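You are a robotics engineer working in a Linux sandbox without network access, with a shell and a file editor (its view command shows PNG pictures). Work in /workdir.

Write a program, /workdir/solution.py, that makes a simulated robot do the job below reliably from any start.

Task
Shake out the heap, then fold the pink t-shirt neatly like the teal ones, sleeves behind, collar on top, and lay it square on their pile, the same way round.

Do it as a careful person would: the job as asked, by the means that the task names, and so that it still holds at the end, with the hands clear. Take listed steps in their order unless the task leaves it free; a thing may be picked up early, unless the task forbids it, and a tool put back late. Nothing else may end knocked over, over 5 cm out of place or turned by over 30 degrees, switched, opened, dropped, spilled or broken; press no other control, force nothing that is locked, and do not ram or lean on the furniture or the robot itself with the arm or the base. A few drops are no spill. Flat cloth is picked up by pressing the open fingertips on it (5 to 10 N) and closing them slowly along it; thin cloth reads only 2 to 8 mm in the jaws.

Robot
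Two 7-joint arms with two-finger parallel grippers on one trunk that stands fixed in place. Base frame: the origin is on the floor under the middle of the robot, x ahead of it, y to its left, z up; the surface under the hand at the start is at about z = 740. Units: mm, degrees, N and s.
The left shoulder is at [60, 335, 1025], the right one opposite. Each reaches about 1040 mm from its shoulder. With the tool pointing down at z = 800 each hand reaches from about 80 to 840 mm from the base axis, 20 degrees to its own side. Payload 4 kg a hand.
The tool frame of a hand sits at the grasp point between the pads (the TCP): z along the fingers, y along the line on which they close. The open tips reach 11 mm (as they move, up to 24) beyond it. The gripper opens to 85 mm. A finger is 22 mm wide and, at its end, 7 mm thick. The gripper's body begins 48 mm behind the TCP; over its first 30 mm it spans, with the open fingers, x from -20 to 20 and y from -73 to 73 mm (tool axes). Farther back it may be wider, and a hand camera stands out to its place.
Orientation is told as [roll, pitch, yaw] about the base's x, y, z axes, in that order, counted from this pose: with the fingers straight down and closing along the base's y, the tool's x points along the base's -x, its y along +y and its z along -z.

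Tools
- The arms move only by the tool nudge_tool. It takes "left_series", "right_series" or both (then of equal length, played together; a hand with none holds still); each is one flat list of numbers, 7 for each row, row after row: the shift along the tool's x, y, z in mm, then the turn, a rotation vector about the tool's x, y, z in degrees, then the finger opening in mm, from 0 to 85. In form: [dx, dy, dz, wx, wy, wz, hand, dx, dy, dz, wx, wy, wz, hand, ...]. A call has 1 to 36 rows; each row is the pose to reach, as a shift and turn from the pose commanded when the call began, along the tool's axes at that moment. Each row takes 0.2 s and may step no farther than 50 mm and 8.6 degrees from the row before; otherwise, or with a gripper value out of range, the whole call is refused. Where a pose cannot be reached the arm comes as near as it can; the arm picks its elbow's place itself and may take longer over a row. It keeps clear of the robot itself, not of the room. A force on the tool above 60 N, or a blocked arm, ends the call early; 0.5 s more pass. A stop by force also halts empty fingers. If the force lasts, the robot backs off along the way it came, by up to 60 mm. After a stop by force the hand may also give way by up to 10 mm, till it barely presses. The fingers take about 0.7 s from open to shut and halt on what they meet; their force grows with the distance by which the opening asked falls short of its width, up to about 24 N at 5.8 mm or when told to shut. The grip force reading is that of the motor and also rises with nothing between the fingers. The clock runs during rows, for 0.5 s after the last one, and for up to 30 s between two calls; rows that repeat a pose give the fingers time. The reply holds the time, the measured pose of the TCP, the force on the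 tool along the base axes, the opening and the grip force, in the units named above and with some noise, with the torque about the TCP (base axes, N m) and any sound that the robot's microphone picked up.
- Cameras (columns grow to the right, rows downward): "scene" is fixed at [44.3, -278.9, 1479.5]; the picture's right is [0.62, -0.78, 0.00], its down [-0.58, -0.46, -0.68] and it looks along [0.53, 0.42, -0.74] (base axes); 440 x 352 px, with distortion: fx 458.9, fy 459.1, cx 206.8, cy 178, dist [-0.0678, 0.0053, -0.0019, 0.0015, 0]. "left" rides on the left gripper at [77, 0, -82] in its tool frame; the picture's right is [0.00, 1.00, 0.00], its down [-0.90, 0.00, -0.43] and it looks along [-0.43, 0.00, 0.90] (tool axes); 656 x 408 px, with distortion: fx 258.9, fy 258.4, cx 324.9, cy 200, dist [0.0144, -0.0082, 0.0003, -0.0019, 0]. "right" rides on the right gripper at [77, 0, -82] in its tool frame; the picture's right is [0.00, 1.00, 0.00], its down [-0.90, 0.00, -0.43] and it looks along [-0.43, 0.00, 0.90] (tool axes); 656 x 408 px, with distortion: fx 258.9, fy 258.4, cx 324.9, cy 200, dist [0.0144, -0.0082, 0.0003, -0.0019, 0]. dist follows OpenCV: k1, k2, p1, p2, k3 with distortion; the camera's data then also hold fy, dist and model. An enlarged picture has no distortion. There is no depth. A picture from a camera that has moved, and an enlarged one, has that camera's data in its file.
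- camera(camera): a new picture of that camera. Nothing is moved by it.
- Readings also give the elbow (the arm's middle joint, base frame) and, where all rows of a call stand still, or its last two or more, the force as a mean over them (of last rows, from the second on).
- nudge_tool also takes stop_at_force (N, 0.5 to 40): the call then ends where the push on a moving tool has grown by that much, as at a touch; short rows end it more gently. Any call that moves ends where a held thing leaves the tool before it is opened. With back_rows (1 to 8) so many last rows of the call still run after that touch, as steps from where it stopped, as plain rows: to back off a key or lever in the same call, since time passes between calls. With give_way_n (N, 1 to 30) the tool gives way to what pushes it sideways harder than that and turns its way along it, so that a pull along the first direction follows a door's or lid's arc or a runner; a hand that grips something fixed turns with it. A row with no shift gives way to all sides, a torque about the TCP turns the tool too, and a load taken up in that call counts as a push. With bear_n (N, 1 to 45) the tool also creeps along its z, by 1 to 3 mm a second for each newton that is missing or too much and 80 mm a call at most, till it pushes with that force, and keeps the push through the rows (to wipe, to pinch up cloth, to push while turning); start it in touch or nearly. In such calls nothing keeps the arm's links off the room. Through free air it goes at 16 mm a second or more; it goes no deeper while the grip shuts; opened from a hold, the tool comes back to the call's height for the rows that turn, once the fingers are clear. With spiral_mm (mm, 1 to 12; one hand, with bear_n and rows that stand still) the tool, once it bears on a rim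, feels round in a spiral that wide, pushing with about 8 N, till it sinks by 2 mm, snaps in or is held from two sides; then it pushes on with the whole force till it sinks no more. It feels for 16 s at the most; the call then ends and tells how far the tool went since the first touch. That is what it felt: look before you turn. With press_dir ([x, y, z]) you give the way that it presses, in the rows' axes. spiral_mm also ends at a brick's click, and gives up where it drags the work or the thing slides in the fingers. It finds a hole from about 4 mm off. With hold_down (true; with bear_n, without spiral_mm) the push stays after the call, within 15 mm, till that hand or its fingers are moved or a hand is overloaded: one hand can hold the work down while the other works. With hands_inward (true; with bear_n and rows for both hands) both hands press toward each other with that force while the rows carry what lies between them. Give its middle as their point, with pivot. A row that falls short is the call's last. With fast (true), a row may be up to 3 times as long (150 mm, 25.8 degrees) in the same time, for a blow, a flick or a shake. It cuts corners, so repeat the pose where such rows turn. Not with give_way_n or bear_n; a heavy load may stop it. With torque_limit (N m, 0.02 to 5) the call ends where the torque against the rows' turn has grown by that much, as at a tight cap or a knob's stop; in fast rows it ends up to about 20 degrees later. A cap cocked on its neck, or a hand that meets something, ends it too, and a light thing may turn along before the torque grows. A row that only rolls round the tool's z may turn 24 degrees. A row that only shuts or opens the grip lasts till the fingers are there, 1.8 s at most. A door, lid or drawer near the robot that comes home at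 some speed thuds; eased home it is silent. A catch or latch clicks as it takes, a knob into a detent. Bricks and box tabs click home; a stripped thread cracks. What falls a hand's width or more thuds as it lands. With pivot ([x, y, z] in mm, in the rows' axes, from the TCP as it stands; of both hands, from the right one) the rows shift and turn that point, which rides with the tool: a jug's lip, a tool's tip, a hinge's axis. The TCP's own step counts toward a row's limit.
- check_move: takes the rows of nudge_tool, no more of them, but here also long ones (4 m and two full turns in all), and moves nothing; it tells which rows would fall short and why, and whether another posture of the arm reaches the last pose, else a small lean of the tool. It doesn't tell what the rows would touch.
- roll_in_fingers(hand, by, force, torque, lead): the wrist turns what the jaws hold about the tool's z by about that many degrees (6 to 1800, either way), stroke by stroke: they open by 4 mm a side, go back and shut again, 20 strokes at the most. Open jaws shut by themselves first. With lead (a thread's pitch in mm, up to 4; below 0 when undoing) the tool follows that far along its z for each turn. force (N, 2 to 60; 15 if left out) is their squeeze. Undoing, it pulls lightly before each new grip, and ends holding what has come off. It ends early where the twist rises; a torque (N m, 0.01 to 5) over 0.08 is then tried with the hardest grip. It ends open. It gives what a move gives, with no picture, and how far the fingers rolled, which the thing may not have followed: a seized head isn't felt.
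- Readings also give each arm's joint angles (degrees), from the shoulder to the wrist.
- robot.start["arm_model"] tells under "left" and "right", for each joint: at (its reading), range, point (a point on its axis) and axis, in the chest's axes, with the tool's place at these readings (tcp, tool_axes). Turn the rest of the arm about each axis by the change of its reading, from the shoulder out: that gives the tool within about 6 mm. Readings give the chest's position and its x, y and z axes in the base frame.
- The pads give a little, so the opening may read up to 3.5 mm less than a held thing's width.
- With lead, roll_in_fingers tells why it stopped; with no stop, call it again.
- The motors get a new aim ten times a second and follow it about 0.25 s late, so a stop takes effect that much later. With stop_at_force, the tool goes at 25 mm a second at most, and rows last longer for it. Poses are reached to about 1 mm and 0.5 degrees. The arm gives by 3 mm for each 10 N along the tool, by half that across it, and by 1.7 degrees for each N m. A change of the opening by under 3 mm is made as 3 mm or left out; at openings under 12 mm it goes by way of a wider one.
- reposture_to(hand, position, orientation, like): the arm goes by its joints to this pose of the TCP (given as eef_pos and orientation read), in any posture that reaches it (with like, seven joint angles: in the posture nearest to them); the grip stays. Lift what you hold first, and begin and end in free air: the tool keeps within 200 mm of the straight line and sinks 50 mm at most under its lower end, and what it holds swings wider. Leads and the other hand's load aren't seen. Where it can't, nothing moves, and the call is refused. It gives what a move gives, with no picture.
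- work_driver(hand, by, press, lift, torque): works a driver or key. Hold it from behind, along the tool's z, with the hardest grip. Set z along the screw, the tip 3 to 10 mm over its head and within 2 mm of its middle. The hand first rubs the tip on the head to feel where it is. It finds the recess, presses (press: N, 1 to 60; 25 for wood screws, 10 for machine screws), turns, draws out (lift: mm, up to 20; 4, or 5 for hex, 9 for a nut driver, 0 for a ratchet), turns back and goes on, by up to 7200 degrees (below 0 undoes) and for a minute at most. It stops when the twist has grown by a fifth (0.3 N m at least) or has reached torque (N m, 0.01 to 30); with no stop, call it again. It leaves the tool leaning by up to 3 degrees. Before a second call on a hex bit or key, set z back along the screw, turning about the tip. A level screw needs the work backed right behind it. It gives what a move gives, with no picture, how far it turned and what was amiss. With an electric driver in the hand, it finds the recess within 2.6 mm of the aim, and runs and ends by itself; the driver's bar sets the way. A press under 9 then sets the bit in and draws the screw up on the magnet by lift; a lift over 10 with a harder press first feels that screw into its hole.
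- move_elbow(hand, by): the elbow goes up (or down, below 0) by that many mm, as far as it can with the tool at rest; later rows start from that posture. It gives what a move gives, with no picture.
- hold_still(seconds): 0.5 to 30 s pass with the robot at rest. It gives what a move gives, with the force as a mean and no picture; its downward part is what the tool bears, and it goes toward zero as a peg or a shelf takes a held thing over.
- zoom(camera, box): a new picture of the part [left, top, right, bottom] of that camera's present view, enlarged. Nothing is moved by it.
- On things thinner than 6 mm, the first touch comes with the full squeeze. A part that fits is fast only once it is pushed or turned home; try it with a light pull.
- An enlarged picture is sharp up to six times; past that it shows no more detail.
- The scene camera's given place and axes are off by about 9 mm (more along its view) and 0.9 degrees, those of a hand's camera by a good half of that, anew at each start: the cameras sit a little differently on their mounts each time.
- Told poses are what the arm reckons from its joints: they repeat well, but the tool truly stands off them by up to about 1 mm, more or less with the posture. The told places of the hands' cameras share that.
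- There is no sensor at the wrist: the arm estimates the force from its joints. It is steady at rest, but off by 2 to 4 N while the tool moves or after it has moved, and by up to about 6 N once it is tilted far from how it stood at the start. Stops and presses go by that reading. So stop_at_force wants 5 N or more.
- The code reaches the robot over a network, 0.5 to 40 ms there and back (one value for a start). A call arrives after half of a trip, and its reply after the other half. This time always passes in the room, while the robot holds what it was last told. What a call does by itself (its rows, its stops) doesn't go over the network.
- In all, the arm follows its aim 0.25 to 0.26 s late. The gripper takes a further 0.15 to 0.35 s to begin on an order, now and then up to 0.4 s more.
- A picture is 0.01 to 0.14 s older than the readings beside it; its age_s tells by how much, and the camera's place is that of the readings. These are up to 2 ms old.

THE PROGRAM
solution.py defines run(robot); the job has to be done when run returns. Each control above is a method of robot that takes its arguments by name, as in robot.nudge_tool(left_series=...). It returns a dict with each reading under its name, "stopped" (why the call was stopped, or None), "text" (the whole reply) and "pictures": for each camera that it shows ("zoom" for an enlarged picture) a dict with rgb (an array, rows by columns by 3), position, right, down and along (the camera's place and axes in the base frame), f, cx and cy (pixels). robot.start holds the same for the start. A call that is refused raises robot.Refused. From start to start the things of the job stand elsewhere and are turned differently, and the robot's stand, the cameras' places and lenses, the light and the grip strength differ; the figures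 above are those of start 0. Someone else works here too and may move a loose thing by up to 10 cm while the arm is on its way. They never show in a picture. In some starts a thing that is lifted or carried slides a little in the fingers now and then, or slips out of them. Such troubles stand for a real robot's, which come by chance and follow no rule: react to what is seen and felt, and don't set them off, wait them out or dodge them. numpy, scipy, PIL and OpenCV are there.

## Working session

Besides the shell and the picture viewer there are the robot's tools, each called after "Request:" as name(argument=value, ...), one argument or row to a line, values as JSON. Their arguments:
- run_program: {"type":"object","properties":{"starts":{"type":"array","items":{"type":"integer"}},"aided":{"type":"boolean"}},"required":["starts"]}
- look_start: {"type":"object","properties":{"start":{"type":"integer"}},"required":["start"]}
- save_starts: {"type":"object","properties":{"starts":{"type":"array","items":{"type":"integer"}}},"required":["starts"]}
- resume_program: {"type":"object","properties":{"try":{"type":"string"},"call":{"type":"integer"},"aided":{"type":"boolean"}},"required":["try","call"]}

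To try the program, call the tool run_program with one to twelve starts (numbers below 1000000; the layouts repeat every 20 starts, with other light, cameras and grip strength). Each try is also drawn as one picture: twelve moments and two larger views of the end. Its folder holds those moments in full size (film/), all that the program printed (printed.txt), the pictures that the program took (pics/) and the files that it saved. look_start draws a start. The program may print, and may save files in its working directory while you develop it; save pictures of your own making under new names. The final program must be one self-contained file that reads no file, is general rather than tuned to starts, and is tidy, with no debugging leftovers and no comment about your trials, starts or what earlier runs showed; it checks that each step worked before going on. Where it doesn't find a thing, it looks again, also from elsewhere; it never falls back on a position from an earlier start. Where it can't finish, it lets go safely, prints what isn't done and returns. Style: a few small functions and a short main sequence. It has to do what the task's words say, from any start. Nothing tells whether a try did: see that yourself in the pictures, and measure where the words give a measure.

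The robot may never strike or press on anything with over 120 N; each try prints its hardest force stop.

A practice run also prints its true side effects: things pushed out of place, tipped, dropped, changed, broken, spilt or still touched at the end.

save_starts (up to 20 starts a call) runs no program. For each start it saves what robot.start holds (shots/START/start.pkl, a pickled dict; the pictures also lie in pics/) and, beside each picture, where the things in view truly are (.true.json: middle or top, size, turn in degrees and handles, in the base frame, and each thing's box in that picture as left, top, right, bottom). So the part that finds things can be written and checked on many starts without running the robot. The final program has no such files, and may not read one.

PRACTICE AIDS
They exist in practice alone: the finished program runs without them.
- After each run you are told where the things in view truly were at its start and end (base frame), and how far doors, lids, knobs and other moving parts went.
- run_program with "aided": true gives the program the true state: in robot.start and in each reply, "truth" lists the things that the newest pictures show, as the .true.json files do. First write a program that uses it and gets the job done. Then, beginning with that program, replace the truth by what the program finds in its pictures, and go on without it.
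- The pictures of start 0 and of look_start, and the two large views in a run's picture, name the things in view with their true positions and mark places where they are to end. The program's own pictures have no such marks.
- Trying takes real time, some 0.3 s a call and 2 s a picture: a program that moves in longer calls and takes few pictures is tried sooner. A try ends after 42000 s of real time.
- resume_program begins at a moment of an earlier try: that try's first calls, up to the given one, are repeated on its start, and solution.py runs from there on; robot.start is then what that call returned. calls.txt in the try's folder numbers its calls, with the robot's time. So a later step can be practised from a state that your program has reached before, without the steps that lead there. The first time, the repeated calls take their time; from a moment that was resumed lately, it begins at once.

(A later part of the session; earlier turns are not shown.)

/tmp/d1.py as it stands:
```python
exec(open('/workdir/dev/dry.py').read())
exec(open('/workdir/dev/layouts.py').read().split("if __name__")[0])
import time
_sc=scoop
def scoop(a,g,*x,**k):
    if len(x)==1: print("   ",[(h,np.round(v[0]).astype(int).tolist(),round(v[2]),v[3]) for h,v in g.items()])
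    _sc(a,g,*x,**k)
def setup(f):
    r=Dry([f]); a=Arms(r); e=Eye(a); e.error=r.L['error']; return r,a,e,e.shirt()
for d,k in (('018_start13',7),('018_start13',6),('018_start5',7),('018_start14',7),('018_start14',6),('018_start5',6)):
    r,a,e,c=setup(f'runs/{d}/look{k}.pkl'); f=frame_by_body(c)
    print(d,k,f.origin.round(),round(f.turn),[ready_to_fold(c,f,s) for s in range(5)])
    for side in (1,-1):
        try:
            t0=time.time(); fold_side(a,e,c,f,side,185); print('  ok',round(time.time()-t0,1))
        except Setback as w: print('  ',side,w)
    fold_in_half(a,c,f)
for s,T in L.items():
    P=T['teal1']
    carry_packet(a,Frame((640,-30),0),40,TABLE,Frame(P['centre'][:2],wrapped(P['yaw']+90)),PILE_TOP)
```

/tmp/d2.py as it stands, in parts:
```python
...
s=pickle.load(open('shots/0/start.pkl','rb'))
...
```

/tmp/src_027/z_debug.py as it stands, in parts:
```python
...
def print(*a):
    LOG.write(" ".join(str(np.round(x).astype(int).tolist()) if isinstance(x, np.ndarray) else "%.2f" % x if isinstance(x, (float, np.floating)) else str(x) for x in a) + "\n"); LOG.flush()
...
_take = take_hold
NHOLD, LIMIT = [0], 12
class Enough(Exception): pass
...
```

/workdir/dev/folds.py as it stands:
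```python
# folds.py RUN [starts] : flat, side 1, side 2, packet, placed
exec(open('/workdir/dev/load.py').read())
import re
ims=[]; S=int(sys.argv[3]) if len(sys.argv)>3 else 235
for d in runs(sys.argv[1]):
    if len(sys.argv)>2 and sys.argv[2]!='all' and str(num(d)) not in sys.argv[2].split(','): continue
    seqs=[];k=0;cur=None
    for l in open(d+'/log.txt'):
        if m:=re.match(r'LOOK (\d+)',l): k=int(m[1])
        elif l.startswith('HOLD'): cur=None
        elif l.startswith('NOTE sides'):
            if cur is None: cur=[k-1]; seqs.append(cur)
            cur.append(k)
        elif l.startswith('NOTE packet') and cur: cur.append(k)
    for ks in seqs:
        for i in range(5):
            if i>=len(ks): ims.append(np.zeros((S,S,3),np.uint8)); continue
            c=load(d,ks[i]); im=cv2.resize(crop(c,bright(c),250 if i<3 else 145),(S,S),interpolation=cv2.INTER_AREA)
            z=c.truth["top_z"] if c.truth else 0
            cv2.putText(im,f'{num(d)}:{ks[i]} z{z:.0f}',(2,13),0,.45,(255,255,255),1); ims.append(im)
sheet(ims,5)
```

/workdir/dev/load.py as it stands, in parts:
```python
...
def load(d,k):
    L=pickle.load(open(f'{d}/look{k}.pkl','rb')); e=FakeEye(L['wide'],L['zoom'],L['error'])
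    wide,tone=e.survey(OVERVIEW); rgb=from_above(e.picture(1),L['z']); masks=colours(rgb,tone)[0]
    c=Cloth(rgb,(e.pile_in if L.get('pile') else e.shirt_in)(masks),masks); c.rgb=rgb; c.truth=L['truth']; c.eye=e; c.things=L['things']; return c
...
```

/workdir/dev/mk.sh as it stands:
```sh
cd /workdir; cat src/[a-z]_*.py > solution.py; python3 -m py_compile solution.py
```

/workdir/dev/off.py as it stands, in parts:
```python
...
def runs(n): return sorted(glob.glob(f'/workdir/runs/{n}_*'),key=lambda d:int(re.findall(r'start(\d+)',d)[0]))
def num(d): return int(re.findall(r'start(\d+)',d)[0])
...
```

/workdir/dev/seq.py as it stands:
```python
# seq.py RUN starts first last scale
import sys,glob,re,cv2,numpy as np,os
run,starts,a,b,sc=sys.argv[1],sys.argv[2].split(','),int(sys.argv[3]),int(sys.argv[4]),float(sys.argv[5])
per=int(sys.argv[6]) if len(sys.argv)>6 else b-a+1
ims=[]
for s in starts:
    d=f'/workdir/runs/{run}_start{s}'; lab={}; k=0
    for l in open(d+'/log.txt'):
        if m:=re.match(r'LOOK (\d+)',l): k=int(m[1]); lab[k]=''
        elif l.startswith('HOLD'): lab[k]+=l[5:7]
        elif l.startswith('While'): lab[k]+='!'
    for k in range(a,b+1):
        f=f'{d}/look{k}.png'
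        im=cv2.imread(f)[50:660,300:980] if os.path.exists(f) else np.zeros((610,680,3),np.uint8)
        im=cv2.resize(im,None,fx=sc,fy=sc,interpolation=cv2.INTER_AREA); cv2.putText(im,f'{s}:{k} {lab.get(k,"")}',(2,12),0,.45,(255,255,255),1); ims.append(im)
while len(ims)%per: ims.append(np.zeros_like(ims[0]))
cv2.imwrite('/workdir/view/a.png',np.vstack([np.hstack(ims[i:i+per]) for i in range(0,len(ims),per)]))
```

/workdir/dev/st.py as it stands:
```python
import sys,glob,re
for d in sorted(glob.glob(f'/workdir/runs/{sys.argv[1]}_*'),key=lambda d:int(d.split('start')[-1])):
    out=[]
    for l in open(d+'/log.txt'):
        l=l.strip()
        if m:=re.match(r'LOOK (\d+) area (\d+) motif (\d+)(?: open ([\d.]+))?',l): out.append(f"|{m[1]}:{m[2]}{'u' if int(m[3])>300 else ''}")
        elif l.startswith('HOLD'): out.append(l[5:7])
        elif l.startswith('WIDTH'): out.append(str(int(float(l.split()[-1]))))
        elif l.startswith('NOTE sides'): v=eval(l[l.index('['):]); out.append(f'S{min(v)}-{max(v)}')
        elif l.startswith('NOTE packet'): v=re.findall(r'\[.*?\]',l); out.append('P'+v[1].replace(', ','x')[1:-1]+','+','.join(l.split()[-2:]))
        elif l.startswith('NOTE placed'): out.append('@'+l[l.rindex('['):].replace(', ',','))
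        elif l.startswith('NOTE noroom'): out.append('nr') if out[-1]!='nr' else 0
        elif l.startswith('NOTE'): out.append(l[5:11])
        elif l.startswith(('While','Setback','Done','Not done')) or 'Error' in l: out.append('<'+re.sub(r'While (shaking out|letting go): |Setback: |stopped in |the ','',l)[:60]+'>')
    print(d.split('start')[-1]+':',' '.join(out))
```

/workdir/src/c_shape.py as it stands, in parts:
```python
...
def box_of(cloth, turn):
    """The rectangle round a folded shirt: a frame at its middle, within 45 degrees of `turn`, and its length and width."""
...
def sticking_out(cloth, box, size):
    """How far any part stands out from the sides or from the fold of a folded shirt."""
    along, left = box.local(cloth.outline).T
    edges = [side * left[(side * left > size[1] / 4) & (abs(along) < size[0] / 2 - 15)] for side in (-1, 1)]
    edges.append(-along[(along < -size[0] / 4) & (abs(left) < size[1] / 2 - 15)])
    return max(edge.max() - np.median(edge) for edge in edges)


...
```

```bash
cd /workdir; sed -i 's/NHOLD, LIMIT = \[0\], 12/NHOLD, LIMIT = [0], 15/' src/z_debug.py; sh dev/mk.sh; sed -i 's/fold_side(a,e,c,f,side,185)/fold_side(a,e,c,f,side,np.full(2,94.5),18)/' dev/d1.py; cat > dev/pk.py <<'E'
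exec(open('/workdir/dev/load.py').read())
import re
for d in runs(sys.argv[1]):
    k=0
    for l in open(d+'/log.txt'):
        if m:=re.match(r'LOOK (\d+)',l): k=int(m[1])
        if l.startswith('NOTE packet'):
            t=float(l.split(']')[1].split()[0]); c=load(d,k); b,s=box_of(c,t); print(num(d),k,s.round(),'%.1f %.3f'%(sticking_out(c,b,s),c.area/s.prod()))
    c=load(d,1); print('   pile',(box_of(c,0)[1]+SHADED_RIM).round())
E
(python3 dev/pk.py 027 > /tmp/pk.txt 2>&1 &  python3 dev/d1.py > /tmp/d1.txt 2>&1 & python3 dev/d2.py 027 > /tmp/d2.txt 2>&1; wait); cat /tmp/pk.txt /tmp/d1.txt /tmp/d2.txt
```

```text
7 14 [220. 205.] 8.1 0.950
   pile [232. 192.]
8 14 [216. 235.] 26.0 0.888
   pile [231. 193.]
   pile [224. 187.]
   pile [228. 190.]
   pile [231. 194.]
13 18 [207. 203.] 7.9 0.952
13 19 [226. 197.] 5.4 0.938
   pile [229. 190.]
14 14 [217. 206.] 4.8 0.952
   pile [230. 191.]
15 17 [213. 174.] 3.9 0.971
15 18 [203. 176.] 4.8 0.950
   pile [225. 187.]
16 12 [209. 214.] 2.5 0.955
16 22 [205. 188.] 11.6 0.952
16 23 [212. 186.] 10.5 0.939
   pile [231. 190.]
17 12 [210. 181.] 4.2 0.966
17 13 [211. 178.] 5.3 0.962
   pile [225. 186.]
18 15 [213. 207.] 6.4 0.955
   pile [231. 190.]
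19 14 [207. 191.] 9.5 0.939
19 15 [223. 187.] 5.0 0.923
   pile [227. 192.]
018_start13 7 [730.  -8.] -176 [np.False_, np.False_, np.False_, np.False_, np.True_]
    [('left', [685, -155], 174, 24), ('right', [410, -258], -176, 6)]
  ok 0.1
    [('right', [665, 131], -176, 18), ('left', [427, 149], 194, 24)]
  ok 0.2
018_start13 6 [723.  -5.] -175 [np.True_, np.True_, np.True_, np.True_, np.True_]
    [('left', [680, -152], 185, 30), ('right', [405, -254], -175, 6)]
  ok 0.1
    [('right', [656, 131], -175, 18), ('left', [384, 151], 185, 6)]
  ok 0.2
018_start5 7 [737.   2.] 179 [np.False_, np.False_, np.True_, np.True_, np.True_]
    [('left', [680, -135], 159, 18), ('right', [410, -205], -191, 6)]
  ok 0.2
    [('right', [685, 147], -181, 30), ('left', [438, 210], 179, 12)]
  ok 0.1
018_start14 7 [745. -19.] -178 [np.False_, np.False_, np.False_, np.False_, np.False_]
    [('left', [695, -164], 172, 30), ('right', [427, -205], -178, 12)]
  ok 0.1
    [('right', [684, 123], -178, 24), ('left', [423, 143], 182, 18)]
  ok 0.1
018_start14 6 [729. -28.] 179 [np.False_, np.True_, np.True_, np.True_, np.True_]
    [('left', [672, -171], 179, 30), ('right', [399, -252], -181, 6)]
  ok 0.2
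    [('right', [675, 117], -181, 18), ('left', [413, 160], 179, 6)]
  ok 0.2
018_start5 6 [740.  49.] -173 [np.False_, np.False_, np.False_, np.False_, np.False_]
    [('left', [703, -95], 187, 24), ('right', [472, -169], -173, 24)]
  ok 0.4
    [('right', [668, 180], -173, 24), ('left', [421, 193], 187, 6)]
  ok 0.3
7: on ti ti tu he sh sh sh sh he ti ti ti ti ti ti sh 
8: on ti on he tu he sh sh sh sh ti ti ti ti ti ti he 
10: on sh on ti he he sh sh sh sh he he sh 
11: on ti ti he sh sh sh sh he sh sh sh sh 
12: on ti he sh sh sh    !! right [ 547. -184.  900.] n 357 [  6  24   0 124 -95  18 166]
sh    !! right [ 547. -183.  900.] n 358 [  6  24   0 124 -94  19 166]
he sh sh sh sh he 
13: on ti ti ti sh sh sh sh he sh sh sh FLAT
14: on sh sh sh sh tu he sh FLAT
15: on ti he sh ti sh sh sh sh he sh FLAT
16: on ti he sh sh sh sh he ti ti ti ti ti sh sh FLAT
17: on sh he sh sh sh FLAT
18: on sh ti he tu he sh sh sh FLAT
19: on ti ti he sh sh sh sh FLAT
```

```bash
cd /workdir; sh dev/mk.sh; grep -n "LIMIT = \|SHADED_RIM\|SLEEVE_TIP =" solution.py
```

```text
215:SHADED_RIM = (11, 8)  # of the teal shirts' length and width, too dark for their colour mask
399:SLEEVE_TIP = np.array([328, 245])
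1008:                size += SHADED_RIM
1079:NHOLD, LIMIT = [0], 15
```

Request:
run_program(
  starts=[0,1,2,3,4,5,6,8,9,10,11,12],
  aided=true,
)

```text
start 0: the program ran to its end; ended at 705 s after 276 calls; force stops 0; side effects: none; picture: runs/028_start0/film.png
truly, at the start (base frame, mm): pink t-shirt middle [443.0, 0.0, 768.0], its own corners (two of the hem, then the upper outer ends) [[466.0, -62.0, 742.0], [518.0, 13.0, 742.0], [522.0, 54.0, 741.0], [403.0, -85.0, 741.0]], the middle of its top edge [401.0, 92.0, 742.0], 20% lying open; folded teal t-shirt middle [403.0, 333.0, 779.0], turned -85.0 degrees; folded teal t-shirt middle [415.0, 340.0, 758.0], turned -87.0 degrees; ironing pad middle [408.0, 338.0, 744.0], turned -86.0 degrees; washing tub middle [635.0, -333.0, 780.0], turned 172.0 degrees
truly, at the end (base frame, mm): pink t-shirt middle [514.0, 16.0, 748.0], its own corners (two of the hem, then the upper outer ends) [[339.0, 61.0, 742.0], [363.0, -77.0, 760.0], [519.0, -149.0, 742.0], [629.0, 112.0, 741.0]], the middle of its top edge [702.0, -21.0, 742.0], 69% lying open; washing tub middle [635.0, -333.0, 780.0], turned 172.0 degrees

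start 1: the program ran to its end; ended at 782 s after 298 calls; force stops 0; side effects: none; picture: runs/028_start1/film.png
truly, at the start (base frame, mm): pink t-shirt middle [440.0, -101.0, 768.0], its own corners (two of the hem, then the upper outer ends) [[450.0, -165.0, 742.0], [517.0, -103.0, 742.0], [530.0, -64.0, 741.0], [384.0, -175.0, 741.0]], the middle of its top edge [418.0, -1.0, 742.0], 21% lying open; folded teal t-shirt middle [417.0, 257.0, 779.0], turned -84.0 degrees; folded teal t-shirt middle [429.0, 265.0, 758.0], turned -87.0 degrees; ironing pad middle [421.0, 262.0, 744.0], turned -86.0 degrees; washing tub middle [674.0, -431.0, 780.0], turned 176.0 degrees
truly, at the end (base frame, mm): pink t-shirt middle [501.0, -98.0, 744.0], its own corners (two of the hem, then the upper outer ends) [[663.0, 128.0, 742.0], [765.0, -173.0, 749.0], [493.0, -252.0, 758.0], [313.0, 87.0, 745.0]], the middle of its top edge [321.0, -169.0, 743.0], 95% lying open; washing tub middle [674.0, -431.0, 780.0], turned 176.0 degrees

start 2: the program ran to its end; ended at 698 s after 279 calls; force stops 0; side effects: none; picture: runs/028_start2/film.png
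truly, at the start (base frame, mm): pink t-shirt middle [533.0, -48.0, 768.0], its own corners (two of the hem, then the upper outer ends) [[493.0, -100.0, 742.0], [584.0, -105.0, 742.0], [620.0, -87.0, 741.0], [440.0, -58.0, 741.0]], the middle of its top edge [589.0, 37.0, 742.0], 20% lying open; folded teal t-shirt middle [461.0, 344.0, 779.0], turned -96.0 degrees; folded teal t-shirt middle [471.0, 342.0, 758.0], turned -98.0 degrees; ironing pad middle [466.0, 348.0, 744.0], turned -97.0 degrees
truly, at the end (base frame, mm): pink t-shirt middle [536.0, 0.0, 744.0], its own corners (two of the hem, then the upper outer ends) [[314.0, 159.0, 750.0], [322.0, -148.0, 761.0], [652.0, -231.0, 747.0], [670.0, 186.0, 752.0]], the middle of its top edge [731.0, 6.0, 742.0], 96% lying open

start 3: the program ran to its end; ended at 862 s after 333 calls; force stops 0; side effects: none; picture: runs/028_start3/film.png
truly, at the start (base frame, mm): pink t-shirt middle [435.0, -149.0, 768.0], its own corners (two of the hem, then the upper outer ends) [[412.0, -211.0, 742.0], [501.0, -189.0, 742.0], [531.0, -162.0, 741.0], [349.0, -186.0, 741.0]], the middle of its top edge [465.0, -52.0, 742.0], 21% lying open; folded teal t-shirt middle [447.0, 236.0, 779.0], turned -98.0 degrees; folded teal t-shirt middle [457.0, 232.0, 758.0], turned -101.0 degrees; washing tub middle [653.0, -472.0, 780.0], turned -176.0 degrees; ironing pad middle [452.0, 240.0, 744.0], turned -99.0 degrees
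truly, at the end (base frame, mm): pink t-shirt middle [507.0, -140.0, 745.0], its own corners (two of the hem, then the upper outer ends) [[696.0, 43.0, 742.0], [742.0, -157.0, 755.0], [475.0, -290.0, 757.0], [355.0, 45.0, 748.0]], the middle of its top edge [326.0, -209.0, 742.0], 78% lying open; washing tub middle [653.0, -472.0, 780.0], turned -176.0 degrees

start 4: the program ran to its end; ended at 835 s after 334 calls; force stops 0; side effects: none; picture: runs/028_start4/film.png
truly, at the start (base frame, mm): pink t-shirt middle [430.0, -37.0, 768.0], its own corners (two of the hem, then the upper outer ends) [[365.0, -27.0, 742.0], [405.0, -110.0, 742.0], [438.0, -133.0, 741.0], [375.0, 39.0, 741.0]], the middle of its top edge [531.0, -45.0, 742.0], 20% lying open; washing tub middle [634.0, -388.0, 780.0], turned -172.0 degrees; folded teal t-shirt middle [416.0, 388.0, 779.0], turned -95.0 degrees; folded teal t-shirt middle [425.0, 386.0, 758.0], turned -98.0 degrees; ironing pad middle [421.0, 392.0, 744.0], turned -96.0 degrees
truly, at the end (base frame, mm): pink t-shirt middle [523.0, -8.0, 746.0], its own corners (two of the hem, then the upper outer ends) [[743.0, 153.0, 752.0], [746.0, -138.0, 743.0], [439.0, -188.0, 741.0], [471.0, 147.0, 741.0]], the middle of its top edge [329.0, -4.0, 742.0], 90% lying open; washing tub middle [634.0, -388.0, 780.0], turned -172.0 degrees

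start 5: the program ran to its end; ended at 794 s after 323 calls; force stops 0; side effects: none; picture: runs/028_start5/film.png
truly, at the start (base frame, mm): pink t-shirt middle [489.0, 21.0, 768.0], its own corners (two of the hem, then the upper outer ends) [[479.0, 86.0, 742.0], [412.0, 22.0, 742.0], [401.0, -17.0, 741.0], [545.0, 96.0, 741.0]], the middle of its top edge [513.0, -78.0, 742.0], 20% lying open; folded teal t-shirt middle [419.0, 442.0, 779.0], turned -78.0 degrees; folded teal t-shirt middle [430.0, 454.0, 758.0], turned -81.0 degrees; ironing pad middle [423.0, 447.0, 744.0], turned -79.0 degrees
truly, at the end (base frame, mm): pink t-shirt middle [411.0, 442.0, 804.0], its own corners (two of the hem, then the upper outer ends) [[491.0, 486.0, 802.0], [490.0, 428.0, 801.0], [423.0, 471.0, 817.0], [392.0, 507.0, 800.0]], the middle of its top edge [512.0, 471.0, 791.0], 26% lying open; washing tub middle [690.0, -347.0, 780.0], turned -179.0 degrees

start 6: the program ran to its end; ended at 817 s after 316 calls; force stops 0; side effects: none; picture: runs/028_start6/film.png
truly, at the start (base frame, mm): pink t-shirt middle [499.0, -47.0, 768.0], its own corners (two of the hem, then the upper outer ends) [[554.0, -81.0, 742.0], [550.0, 11.0, 742.0], [529.0, 45.0, 741.0], [518.0, -138.0, 741.0]], the middle of its top edge [409.0, 1.0, 742.0], 20% lying open; folded teal t-shirt middle [480.0, 283.0, 779.0], turned -85.0 degrees; folded teal t-shirt middle [492.0, 290.0, 758.0], turned -87.0 degrees; ironing pad middle [485.0, 288.0, 744.0], turned -86.0 degrees; washing tub middle [692.0, -397.0, 780.0], turned -180.0 degrees
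truly, at the end (base frame, mm): pink t-shirt middle [511.0, -79.0, 747.0], its own corners (two of the hem, then the upper outer ends) [[696.0, 69.0, 759.0], [737.0, -120.0, 746.0], [478.0, -239.0, 747.0], [373.0, -55.0, 755.0]], the middle of its top edge [337.0, -149.0, 742.0], 68% lying open; washing tub middle [692.0, -397.0, 780.0], turned -180.0 degrees

start 8: the program ran to its end; ended at 941 s after 365 calls; force stops 0; side effects: none; picture: runs/028_start8/film.png
truly, at the start (base frame, mm): pink t-shirt middle [435.0, -99.0, 768.0], its own corners (two of the hem, then the upper outer ends) [[409.0, -160.0, 742.0], [499.0, -141.0, 742.0], [530.0, -115.0, 741.0], [348.0, -133.0, 741.0]], the middle of its top edge [468.0, -3.0, 742.0], 20% lying open; washing tub middle [692.0, -431.0, 780.0], turned 174.0 degrees; folded teal t-shirt middle [422.0, 273.0, 779.0], turned -77.0 degrees; folded teal t-shirt middle [433.0, 285.0, 758.0], turned -80.0 degrees; ironing pad middle [426.0, 279.0, 744.0], turned -78.0 degrees
truly, at the end (base frame, mm): pink t-shirt middle [539.0, -59.0, 745.0], its own corners (two of the hem, then the upper outer ends) [[327.0, 89.0, 749.0], [324.0, -193.0, 744.0], [676.0, -215.0, 754.0], [650.0, 162.0, 749.0]], the middle of its top edge [733.0, -74.0, 743.0], 91% lying open; washing tub middle [692.0, -431.0, 780.0], turned 174.0 degrees

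start 9: the program ran to its end; ended at 751 s after 283 calls; force stops 0; side effects: none; picture: runs/028_start9/film.png
truly, at the start (base frame, mm): pink t-shirt middle [484.0, 19.0, 768.0], its own corners (two of the hem, then the upper outer ends) [[442.0, 69.0, 742.0], [417.0, -19.0, 742.0], [427.0, -58.0, 741.0], [493.0, 112.0, 741.0]], the middle of its top edge [555.0, -54.0, 742.0], 20% lying open; folded teal t-shirt middle [444.0, 331.0, 779.0], turned -120.0 degrees; folded teal t-shirt middle [453.0, 334.0, 758.0], turned -123.0 degrees; ironing pad middle [451.0, 333.0, 744.0], turned -122.0 degrees; washing tub middle [687.0, -342.0, 780.0], turned 178.0 degrees
truly, at the end (base frame, mm): pink t-shirt middle [466.0, -15.0, 747.0], its own corners (two of the hem, then the upper outer ends) [[614.0, 211.0, 742.0], [723.0, -88.0, 742.0], [428.0, -243.0, 741.0], [293.0, 163.0, 741.0]], the middle of its top edge [318.0, -68.0, 742.0], 88% lying open; washing tub middle [687.0, -342.0, 780.0], turned 178.0 degrees

start 10: the program ran to its end; ended at 1030 s after 408 calls; force stops 0; side effects: none; picture: runs/028_start10/film.png
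truly, at the start (base frame, mm): pink t-shirt middle [429.0, -90.0, 768.0], its own corners (two of the hem, then the upper outer ends) [[364.0, -98.0, 742.0], [424.0, -167.0, 742.0], [463.0, -180.0, 741.0], [357.0, -31.0, 741.0]], the middle of its top edge [529.0, -71.0, 742.0], 20% lying open; folded teal t-shirt middle [431.0, 280.0, 779.0], turned -99.0 degrees; folded teal t-shirt middle [441.0, 277.0, 758.0], turned -101.0 degrees; ironing pad middle [437.0, 284.0, 744.0], turned -100.0 degrees; washing tub middle [683.0, -444.0, 780.0], turned 179.0 degrees
truly, at the end (base frame, mm): pink t-shirt middle [511.0, -104.0, 745.0], its own corners (two of the hem, then the upper outer ends) [[709.0, 86.0, 750.0], [756.0, -224.0, 751.0], [485.0, -301.0, 755.0], [374.0, 105.0, 750.0]], the middle of its top edge [318.0, -143.0, 742.0], 94% lying open; washing tub middle [683.0, -444.0, 780.0], turned 179.0 degrees

start 11: the program ran to its end; ended at 742 s after 290 calls; force stops 0; side effects: none; picture: runs/028_start11/film.png
truly, at the start (base frame, mm): pink t-shirt middle [536.0, -80.0, 768.0], its own corners (two of the hem, then the upper outer ends) [[502.0, -23.0, 742.0], [463.0, -106.0, 742.0], [466.0, -147.0, 741.0], [560.0, 10.0, 741.0]], the middle of its top edge [593.0, -164.0, 742.0], 20% lying open; folded teal t-shirt middle [497.0, 285.0, 779.0], turned -94.0 degrees; folded teal t-shirt middle [507.0, 284.0, 758.0], turned -97.0 degrees; ironing pad middle [503.0, 289.0, 744.0], turned -96.0 degrees
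truly, at the end (base frame, mm): pink t-shirt middle [433.0, -71.0, 754.0], its own corners (two of the hem, then the upper outer ends) [[440.0, -166.0, 742.0], [502.0, -120.0, 744.0], [389.0, 112.0, 745.0], [551.0, -164.0, 742.0]], the middle of its top edge [432.0, 31.0, 755.0], 43% lying open; washing tub middle [726.0, -444.0, 780.0], turned 175.0 degrees

start 12: the program ran to its end; ended at 861 s after 331 calls; force stops 0; side effects: none; picture: runs/028_start12/film.png
truly, at the start (base frame, mm): pink t-shirt middle [500.0, -94.0, 768.0], its own corners (two of the hem, then the upper outer ends) [[563.0, -113.0, 742.0], [535.0, -26.0, 742.0], [506.0, 2.0, 741.0], [542.0, -177.0, 741.0]], the middle of its top edge [401.0, -71.0, 742.0], 20% lying open; folded teal t-shirt middle [484.0, 264.0, 779.0], turned -79.0 degrees; folded teal t-shirt middle [495.0, 276.0, 758.0], turned -82.0 degrees; ironing pad middle [488.0, 270.0, 744.0], turned -81.0 degrees
truly, at the end (base frame, mm): pink t-shirt middle [510.0, -96.0, 744.0], its own corners (two of the hem, then the upper outer ends) [[687.0, 103.0, 742.0], [760.0, -152.0, 754.0], [424.0, -135.0, 753.0], [352.0, 80.0, 750.0]], the middle of its top edge [332.0, -174.0, 742.0], 83% lying open; washing tub middle [741.0, -437.0, 780.0], turned 170.0 degrees
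```

```bash
cd /workdir; python3 dev/st.py 028
```

```text
0: |1:39 |2:30 on |3:64 ti 470 |4:51 on |5:58 ti 478 |6:54 on |7:59 sh 207 |8:91 he 295 |9:103u sh <shirt slipped from a hand> |10:60 ti 470 |11:58 he 295 |12:141u <jaws closed on nothing> |13:140u sh <shirt slipped from a hand> |14:59 ti 470 |15:64u ti 369 |16:123 he 195 |17:107u enough
1: |1:39 |2:30 on |3:61 ti 470 |4:77 he 295 |5:123u sh 242 |6:113 sh 282 |7:116 sh 343 |8:115 sh 368 |9:122 he 295 |10:143u <jaws closed on nothing> |11:142u sh 219 |12:135 sh 302 |13:143 sh 314 |14:147 sh 323 |15:150 <a hand did not arrive> |16:132 sh 314 |17:146 sh 323 |18:148 enough
2: |1:37 |2:29 on |3:52 ti 470 |4:93 he 295 |5:123u he 295 |6:123u <jaws closed on nothing> |7:120u sh 266 |8:111 sh 265 |9:116 sh 271 |10:117 sh 315 |11:114 he 295 |12:117u sh 247 |13:111 sh 264 |14:113 sh 281 |15:120 sh 318 |16:126 he 295 |17:143u enough
3: |1:38 |2:29 on |3:57 ti 470 |4:59 he 295 |5:102u he 295 |6:117u sh 235 |7:97 ti 295 |8:109u he 295 |9:128u sh 219 |10:121 sh 278 |11:134 sh 333 |12:145 sh 356 |13:148 |14:111 S86-94 <jaws closed on nothing> |15:110 sh 269 |16:116 sh 274 |17:118 sh 274 |18:115 sh 275 |19:117 enough
4: |1:38 |2:29 on |3:47u ti 470 |4:96 he 295 |5:133u sh 219 |6:131 sh 308 |7:144 sh 343 |8:149 |9:113 S87-93 |10:79 S73-109 |11:38 |12:40u P222x201,16.57,0.92 <shirt is not folded neatly> |13:41u on |14:38u on |15:49 ti 443 |16:113u he 295 |17:140 tu 294 |18:86 he 295 |19:143u <jaws closed on nothing> |20:141u sh 219 |21:125 sh 254 |22:137 enough
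5: |1:38 |2:30 on |3:51u ti 424 |4:80u sh 214 |5:111 sh 288 |6:140 sh 245 |7:139 sh 241 |8:141 he 295 |9:140u sh <shirt slipped from a hand> |10:53 ti 470 |11:93 he 295 |12:142u sh 219 |13:124 sh 245 |14:139 sh 321 |15:150 |16:117 S93-104 |17:80 S83-102 |18:39 |19:39u P221x188,4.61,0.96 |20:39u P221x189,7.69,0.95 @[-1,-2] 2.50 10.78 False <Done: shirt lies folded on pile.>
6: |1:37 |2:29 on |3:55 ti 470 |4:58 he 295 |5:120u sh 232 |6:111 sh 290 |7:113 sh 308 |8:116 sh 299 |9:122 he 295 |10:127u sh 219 |11:120 sh 254 |12:126 sh 278 |13:133 sh 343 |14:144 |15:110 S84-91 <a hand did not arrive> |16:89 sh 231 |17:104 sh 229 |18:99 sh 231 |19:100 enough
8: |1:39 |2:30 on |3:61 ti 470 |4:66 ti 334 |5:123 he 256 |6:125u sh 219 |7:114 sh 226 |8:115 sh 235 |9:126 sh 276 |10:129 he 295 |11:136u sh 221 |12:133 sh 311 |13:148 |14:115 S86-106 |15:84 S84-109 |16:38 |17:41u P221x197,6.45,0.96 |18:39u P209x200,7.37,0.94 <shirt is not folded neatly> |19:48u nr pluck  on |20:42u he 295 |21:73u he 316 |22:138 he 295 |23:142u enough
9: |1:36 |2:28 on |3:46u ti 454 |4:69 he 295 |5:121u sh 219 |6:123 sh 325 |7:130 sh 290 |8:138 sh 368 |9:121 he 295 |10:135u sh 219 |11:128 sh 356 |12:123 sh 298 |13:139 sh 368 |14:115 he 295 |15:136u sh 219 |16:123 sh 344 |17:128 enough
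10: |1:36 |2:28 on |3:49u sh 239 |4:90 he 264 |5:129u sh 219 |6:114 sh 260 |7:132 sh 321 |8:137 sh 356 |9:141 |10:107 S80-90 |11:75 S84-97 |12:36 |13:36u P207x183,5.96,0.96 |14:36u P209x181,1.48,0.96 @[-2,5] -7.50 22.74 False |15:36 |16:37u P208x184,2.63,0.97 |17:34u P196x186,4.66,0.95 <shirt is not folded neatly> |18:41u nr pluck  on |19:38 on |20:47 ti 470 |21:83 he 295 |22:118u tu 265 |23:88 he 275 |24:136u sh 219 |25:127 sh 278 |26:138 enough
11: |1:38 |2:30 on |3:57u ti 438 |4:66 he 234 |5:83u <jaws closed on nothing> |6:83u he 252 |7:90u sh <shirt slipped from a hand> |8:48 he 273 |9:90u ti 338 |10:77 ti 290 |11:67 ti 331 |12:70 ti 313 |13:72 ti 348 |14:73 ti 318 |15:66 ti 350 |16:74 ti 315 |17:64 enough
12: |1:39 |2:30 on |3:56 sh 302 |4:96 he 216 |5:103u sh 231 |6:116 sh 257 |7:124 sh 273 |8:133 sh 331 |9:143 he 302 |10:145u sh 219 |11:127 sh 258 |12:139 sh 308 |13:146 <a hand did not arrive> |14:128 sh 313 |15:145 sh 323 |16:154 |17:117 S79-111 <a hand did not arrive> |18:102 sh 259 |19:124 sh 289 |20:129 enough
```

```bash
cd /workdir; python3 dev/seq.py 028 1,9 5 16 0.33 6; cp view/a.png view/s1.png; python3 dev/seq.py 028 2,6 5 16 0.33 6; cp view/a.png view/s2.png; grep -h -B7 "did not arrive" runs/028_start{1,6,12}/log.txt | cut -c1-260
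```

```text
SCOOP left [713, -179] -69 [170, 36] right [495, -293] -69 [-200, 12]
  #247 rep t654+5.6 real3  l[470, 430, 1040] w85.1 F[1, 0, 0] e359 q7=14
  #248 rep t657+3.8 real2  l[697, -199, 930] w85.1 F[0, 0, -2] e66 q7=-48
  #249 rep t661+3.2 real2  r[484, -311, 930] w24.4 F[0, 0, 1] e-320 q7=-30
  #250 nud t662+1.5 real1  l[697, -199, 865] w41.6 F[-1, 2, -3] e56 q7=-53 r[483, -312, 865] w42.5 F[-1, -2, 1] e-318 q7=-35
  #251 nud t665+2.5 real25  l[700, -180, 767] w2.4 F[-1, -2, 1] e41 q7=-60 r[491, -293, 770] w2.4 F[-3, -5, 13] e-282 q7=-39
  #252 nud t666+1.5 real20  right hand out of reach, approached as far as the arm can: row 5 (row 5: the arm would meet the other arm; short by 5.0 mm and 1.0 degrees) l[681, -133, 817] w2.4 F[-1, 0, -2] e26 q7=-76 r[466, -229, 836] w2.9 F[0, -3, -2] e-302 q7=
Setback: a hand did not arrive
--
SCOOP right [636, 114] 104 [-156, 12] left [343, 137] 104 [194, 0]
  #247 rep t642+5.4 real3  l[470, 430, 1039] w85.3 F[1, 0, 0] e363 q7=13
  #248 rep t645+3.2 real2  r[623, 132, 930] w22.4 F[0, 0, -1] e-106 q7=-17
  #249 rep t649+3.7 real2  l[338, 158, 930] w85.3 F[1, 1, 0] e292 q7=-46
  #250 nud t650+1.4 real1  l[337, 158, 865] w42.5 F[0, 0, 0] e266 q7=-47 r[623, 131, 865] w42.5 F[1, -1, -1] e-101 q7=-17
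  #251 nud t653+2.5 real23  l[343, 139, 766] w2.4 F[-2, 3, 12] e204 q7=-49 r[631, 114, 767] w4.1 F[0, 0, 2] e-99 q7=-16
  #252 nud t655+1.7 real20  left hand out of reach, approached as far as the arm can: row 6 (row 6: the arm would meet the other arm; short by 4.0 mm and 0.0 degrees) l[373, 19, 881] w2.4 F[0, 1, 0] e190 q7=-59 r[648, 48, 828] w4.1 F[1, 0, -2] e-123 q7=-28
Setback: a hand did not arrive
--
SCOOP left [704, -193] -77 [173, 36] right [478, -295] -77 [-167, 18]
  #211 rep t562+5.6 real3  l[470, 430, 1039] w85.1 F[0, 0, -2] e362 q7=14
  #212 rep t567+4.8 real3  l[689, -212, 930] w85.1 F[3, 1, 1] e48 q7=-50
  #213 rep t570+3.0 real2  r[476, -317, 930] w24.4 F[1, 2, 1] e-340 q7=21
  #214 nud t572+2.0 real1  l[689, -212, 864] w42.2 F[4, 0, 1] e38 q7=-55 r[476, -316, 865] w42.5 F[2, 0, 0] e-346 q7=24
  #215 nud t575+2.6 real23  l[691, -193, 768] w2.2 F[2, -1, 7] e29 q7=-62 r[472, -297, 767] w2.2 F[1, -2, 6] e-353 q7=25
  #216 nud t576+1.7 real21  right hand out of reach, approached as far as the arm can: row 6 (row 6: the arm would meet the other arm; short by 17.0 mm and 0.0 degrees) l[675, -130, 827] w2.2 F[4, 1, 0] e28 q7=-77 r[451, -207, 855] w2.2 F[2, 0, -1] e-260 q7=10
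Setback: a hand did not arrive
--
SCOOP right [637, 90] 106 [-164, 6] left [354, 91] 106 [196, 0]
  #280 rep t737+5.6 real3  l[470, 430, 1040] w85.1 F[1, 1, 0] e359 q7=14
  #281 rep t740+3.2 real2  r[629, 109, 929] w21.8 F[2, -1, 0] e-112 q7=-22
  #282 rep t744+4.1 real2  l[348, 112, 930] w85.1 F[0, -1, -1] e269 q7=-53
  #283 nud t746+1.7 real1  l[349, 112, 865] w42.5 F[2, 0, 0] e242 q7=-53 r[628, 109, 864] w42.2 F[2, 0, 0] e-100 q7=-22
  #284 nud t748+2.5 real29  l[355, 92, 766] w3.3 F[-1, 4, 11] e177 q7=-55 r[635, 91, 766] w2.2 F[2, 0, 4] e-100 q7=-21
  #285 nud t750+1.8 real21  left hand out of reach, approached as far as the arm can: row 6 (row 6: the arm would meet the other arm; short by 29.0 mm and 0.0 degrees) l[382, -6, 866] w3.3 F[0, 1, -1] e168 q7=-62 r[652, 24, 826] w2.2 F[0, -1, 0] e-147 q7=-16
Setback: a hand did not arrive
```

View /workdir/view/s1.png

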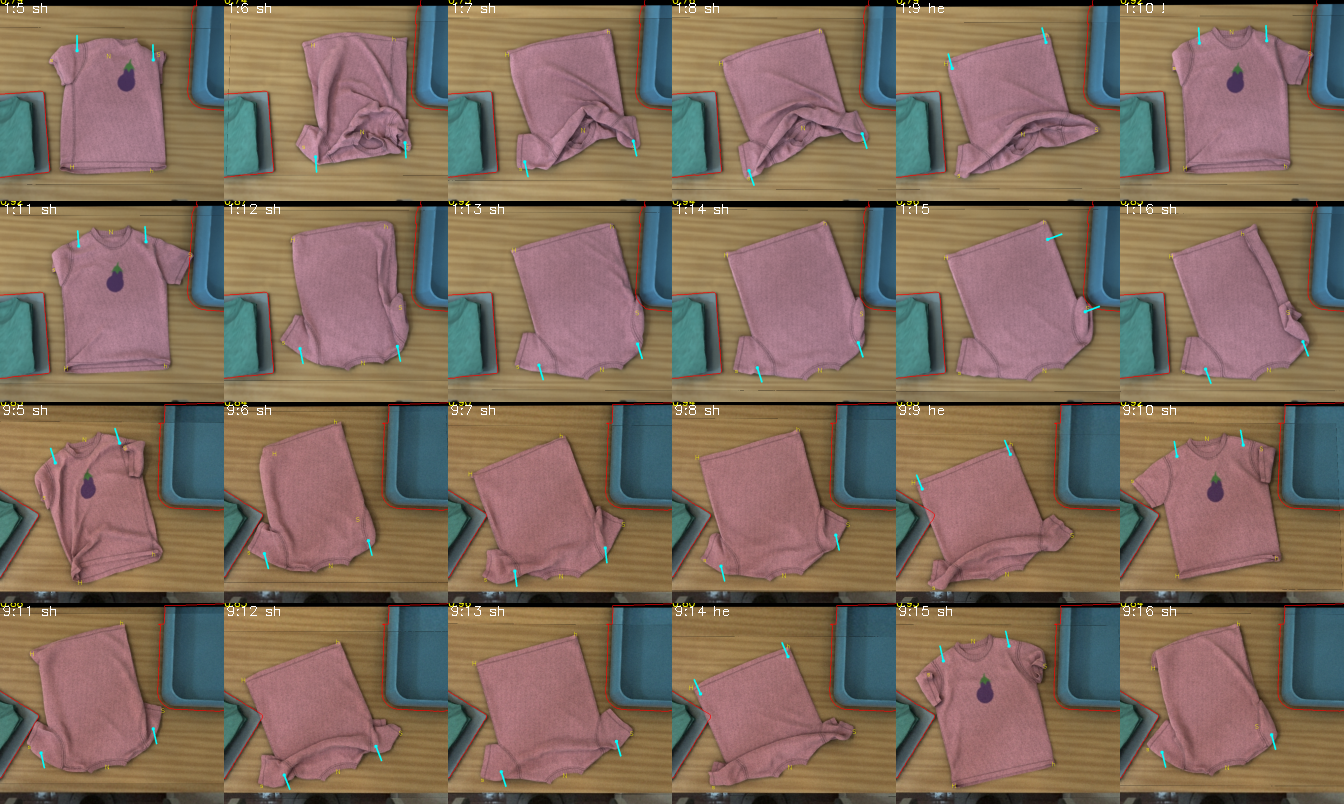

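View /workdir/view/s2.png

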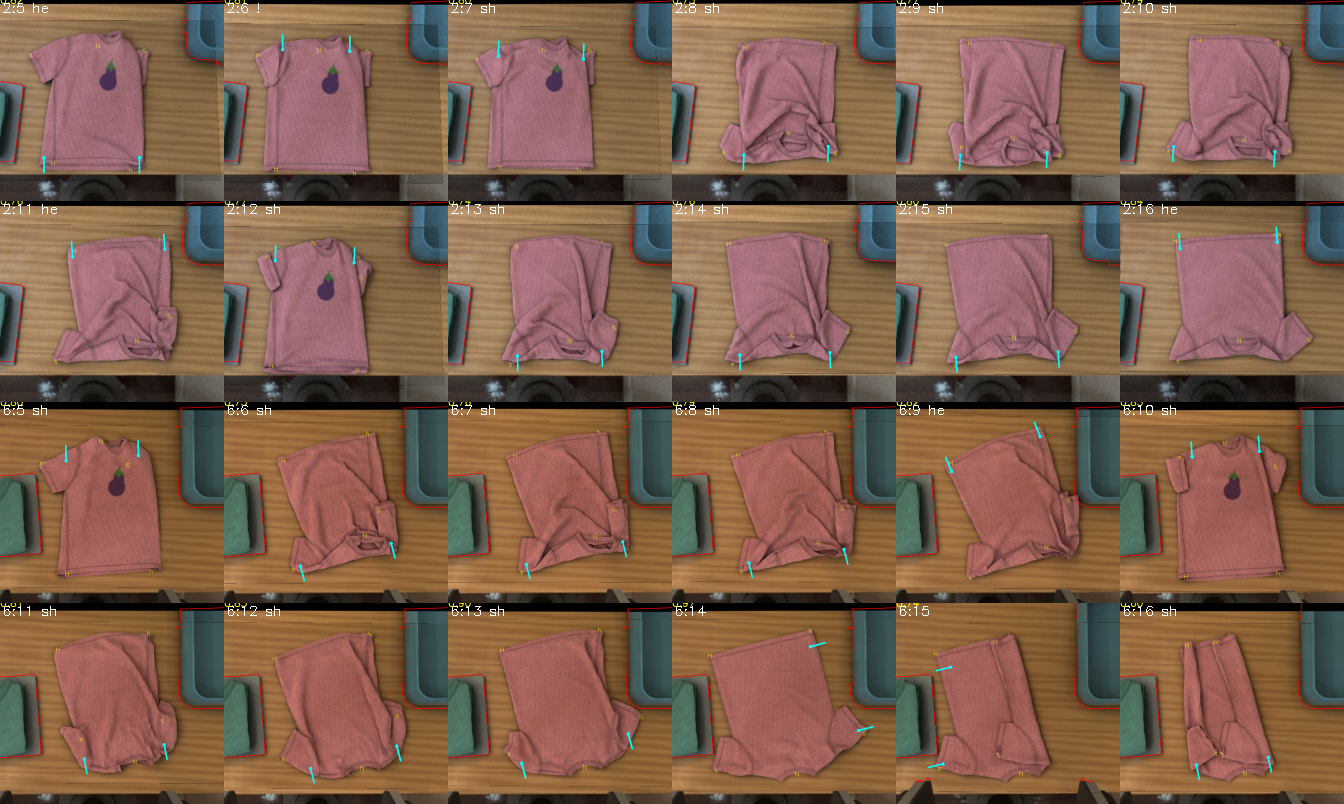

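```bash
cd /workdir; python3 dev/seq.py 028 0,11 5 16 0.33 6; cp view/a.png view/s1.png; python3 dev/folds.py 028 4,5,8,10,3,12 180
```

```text
(no output)
```

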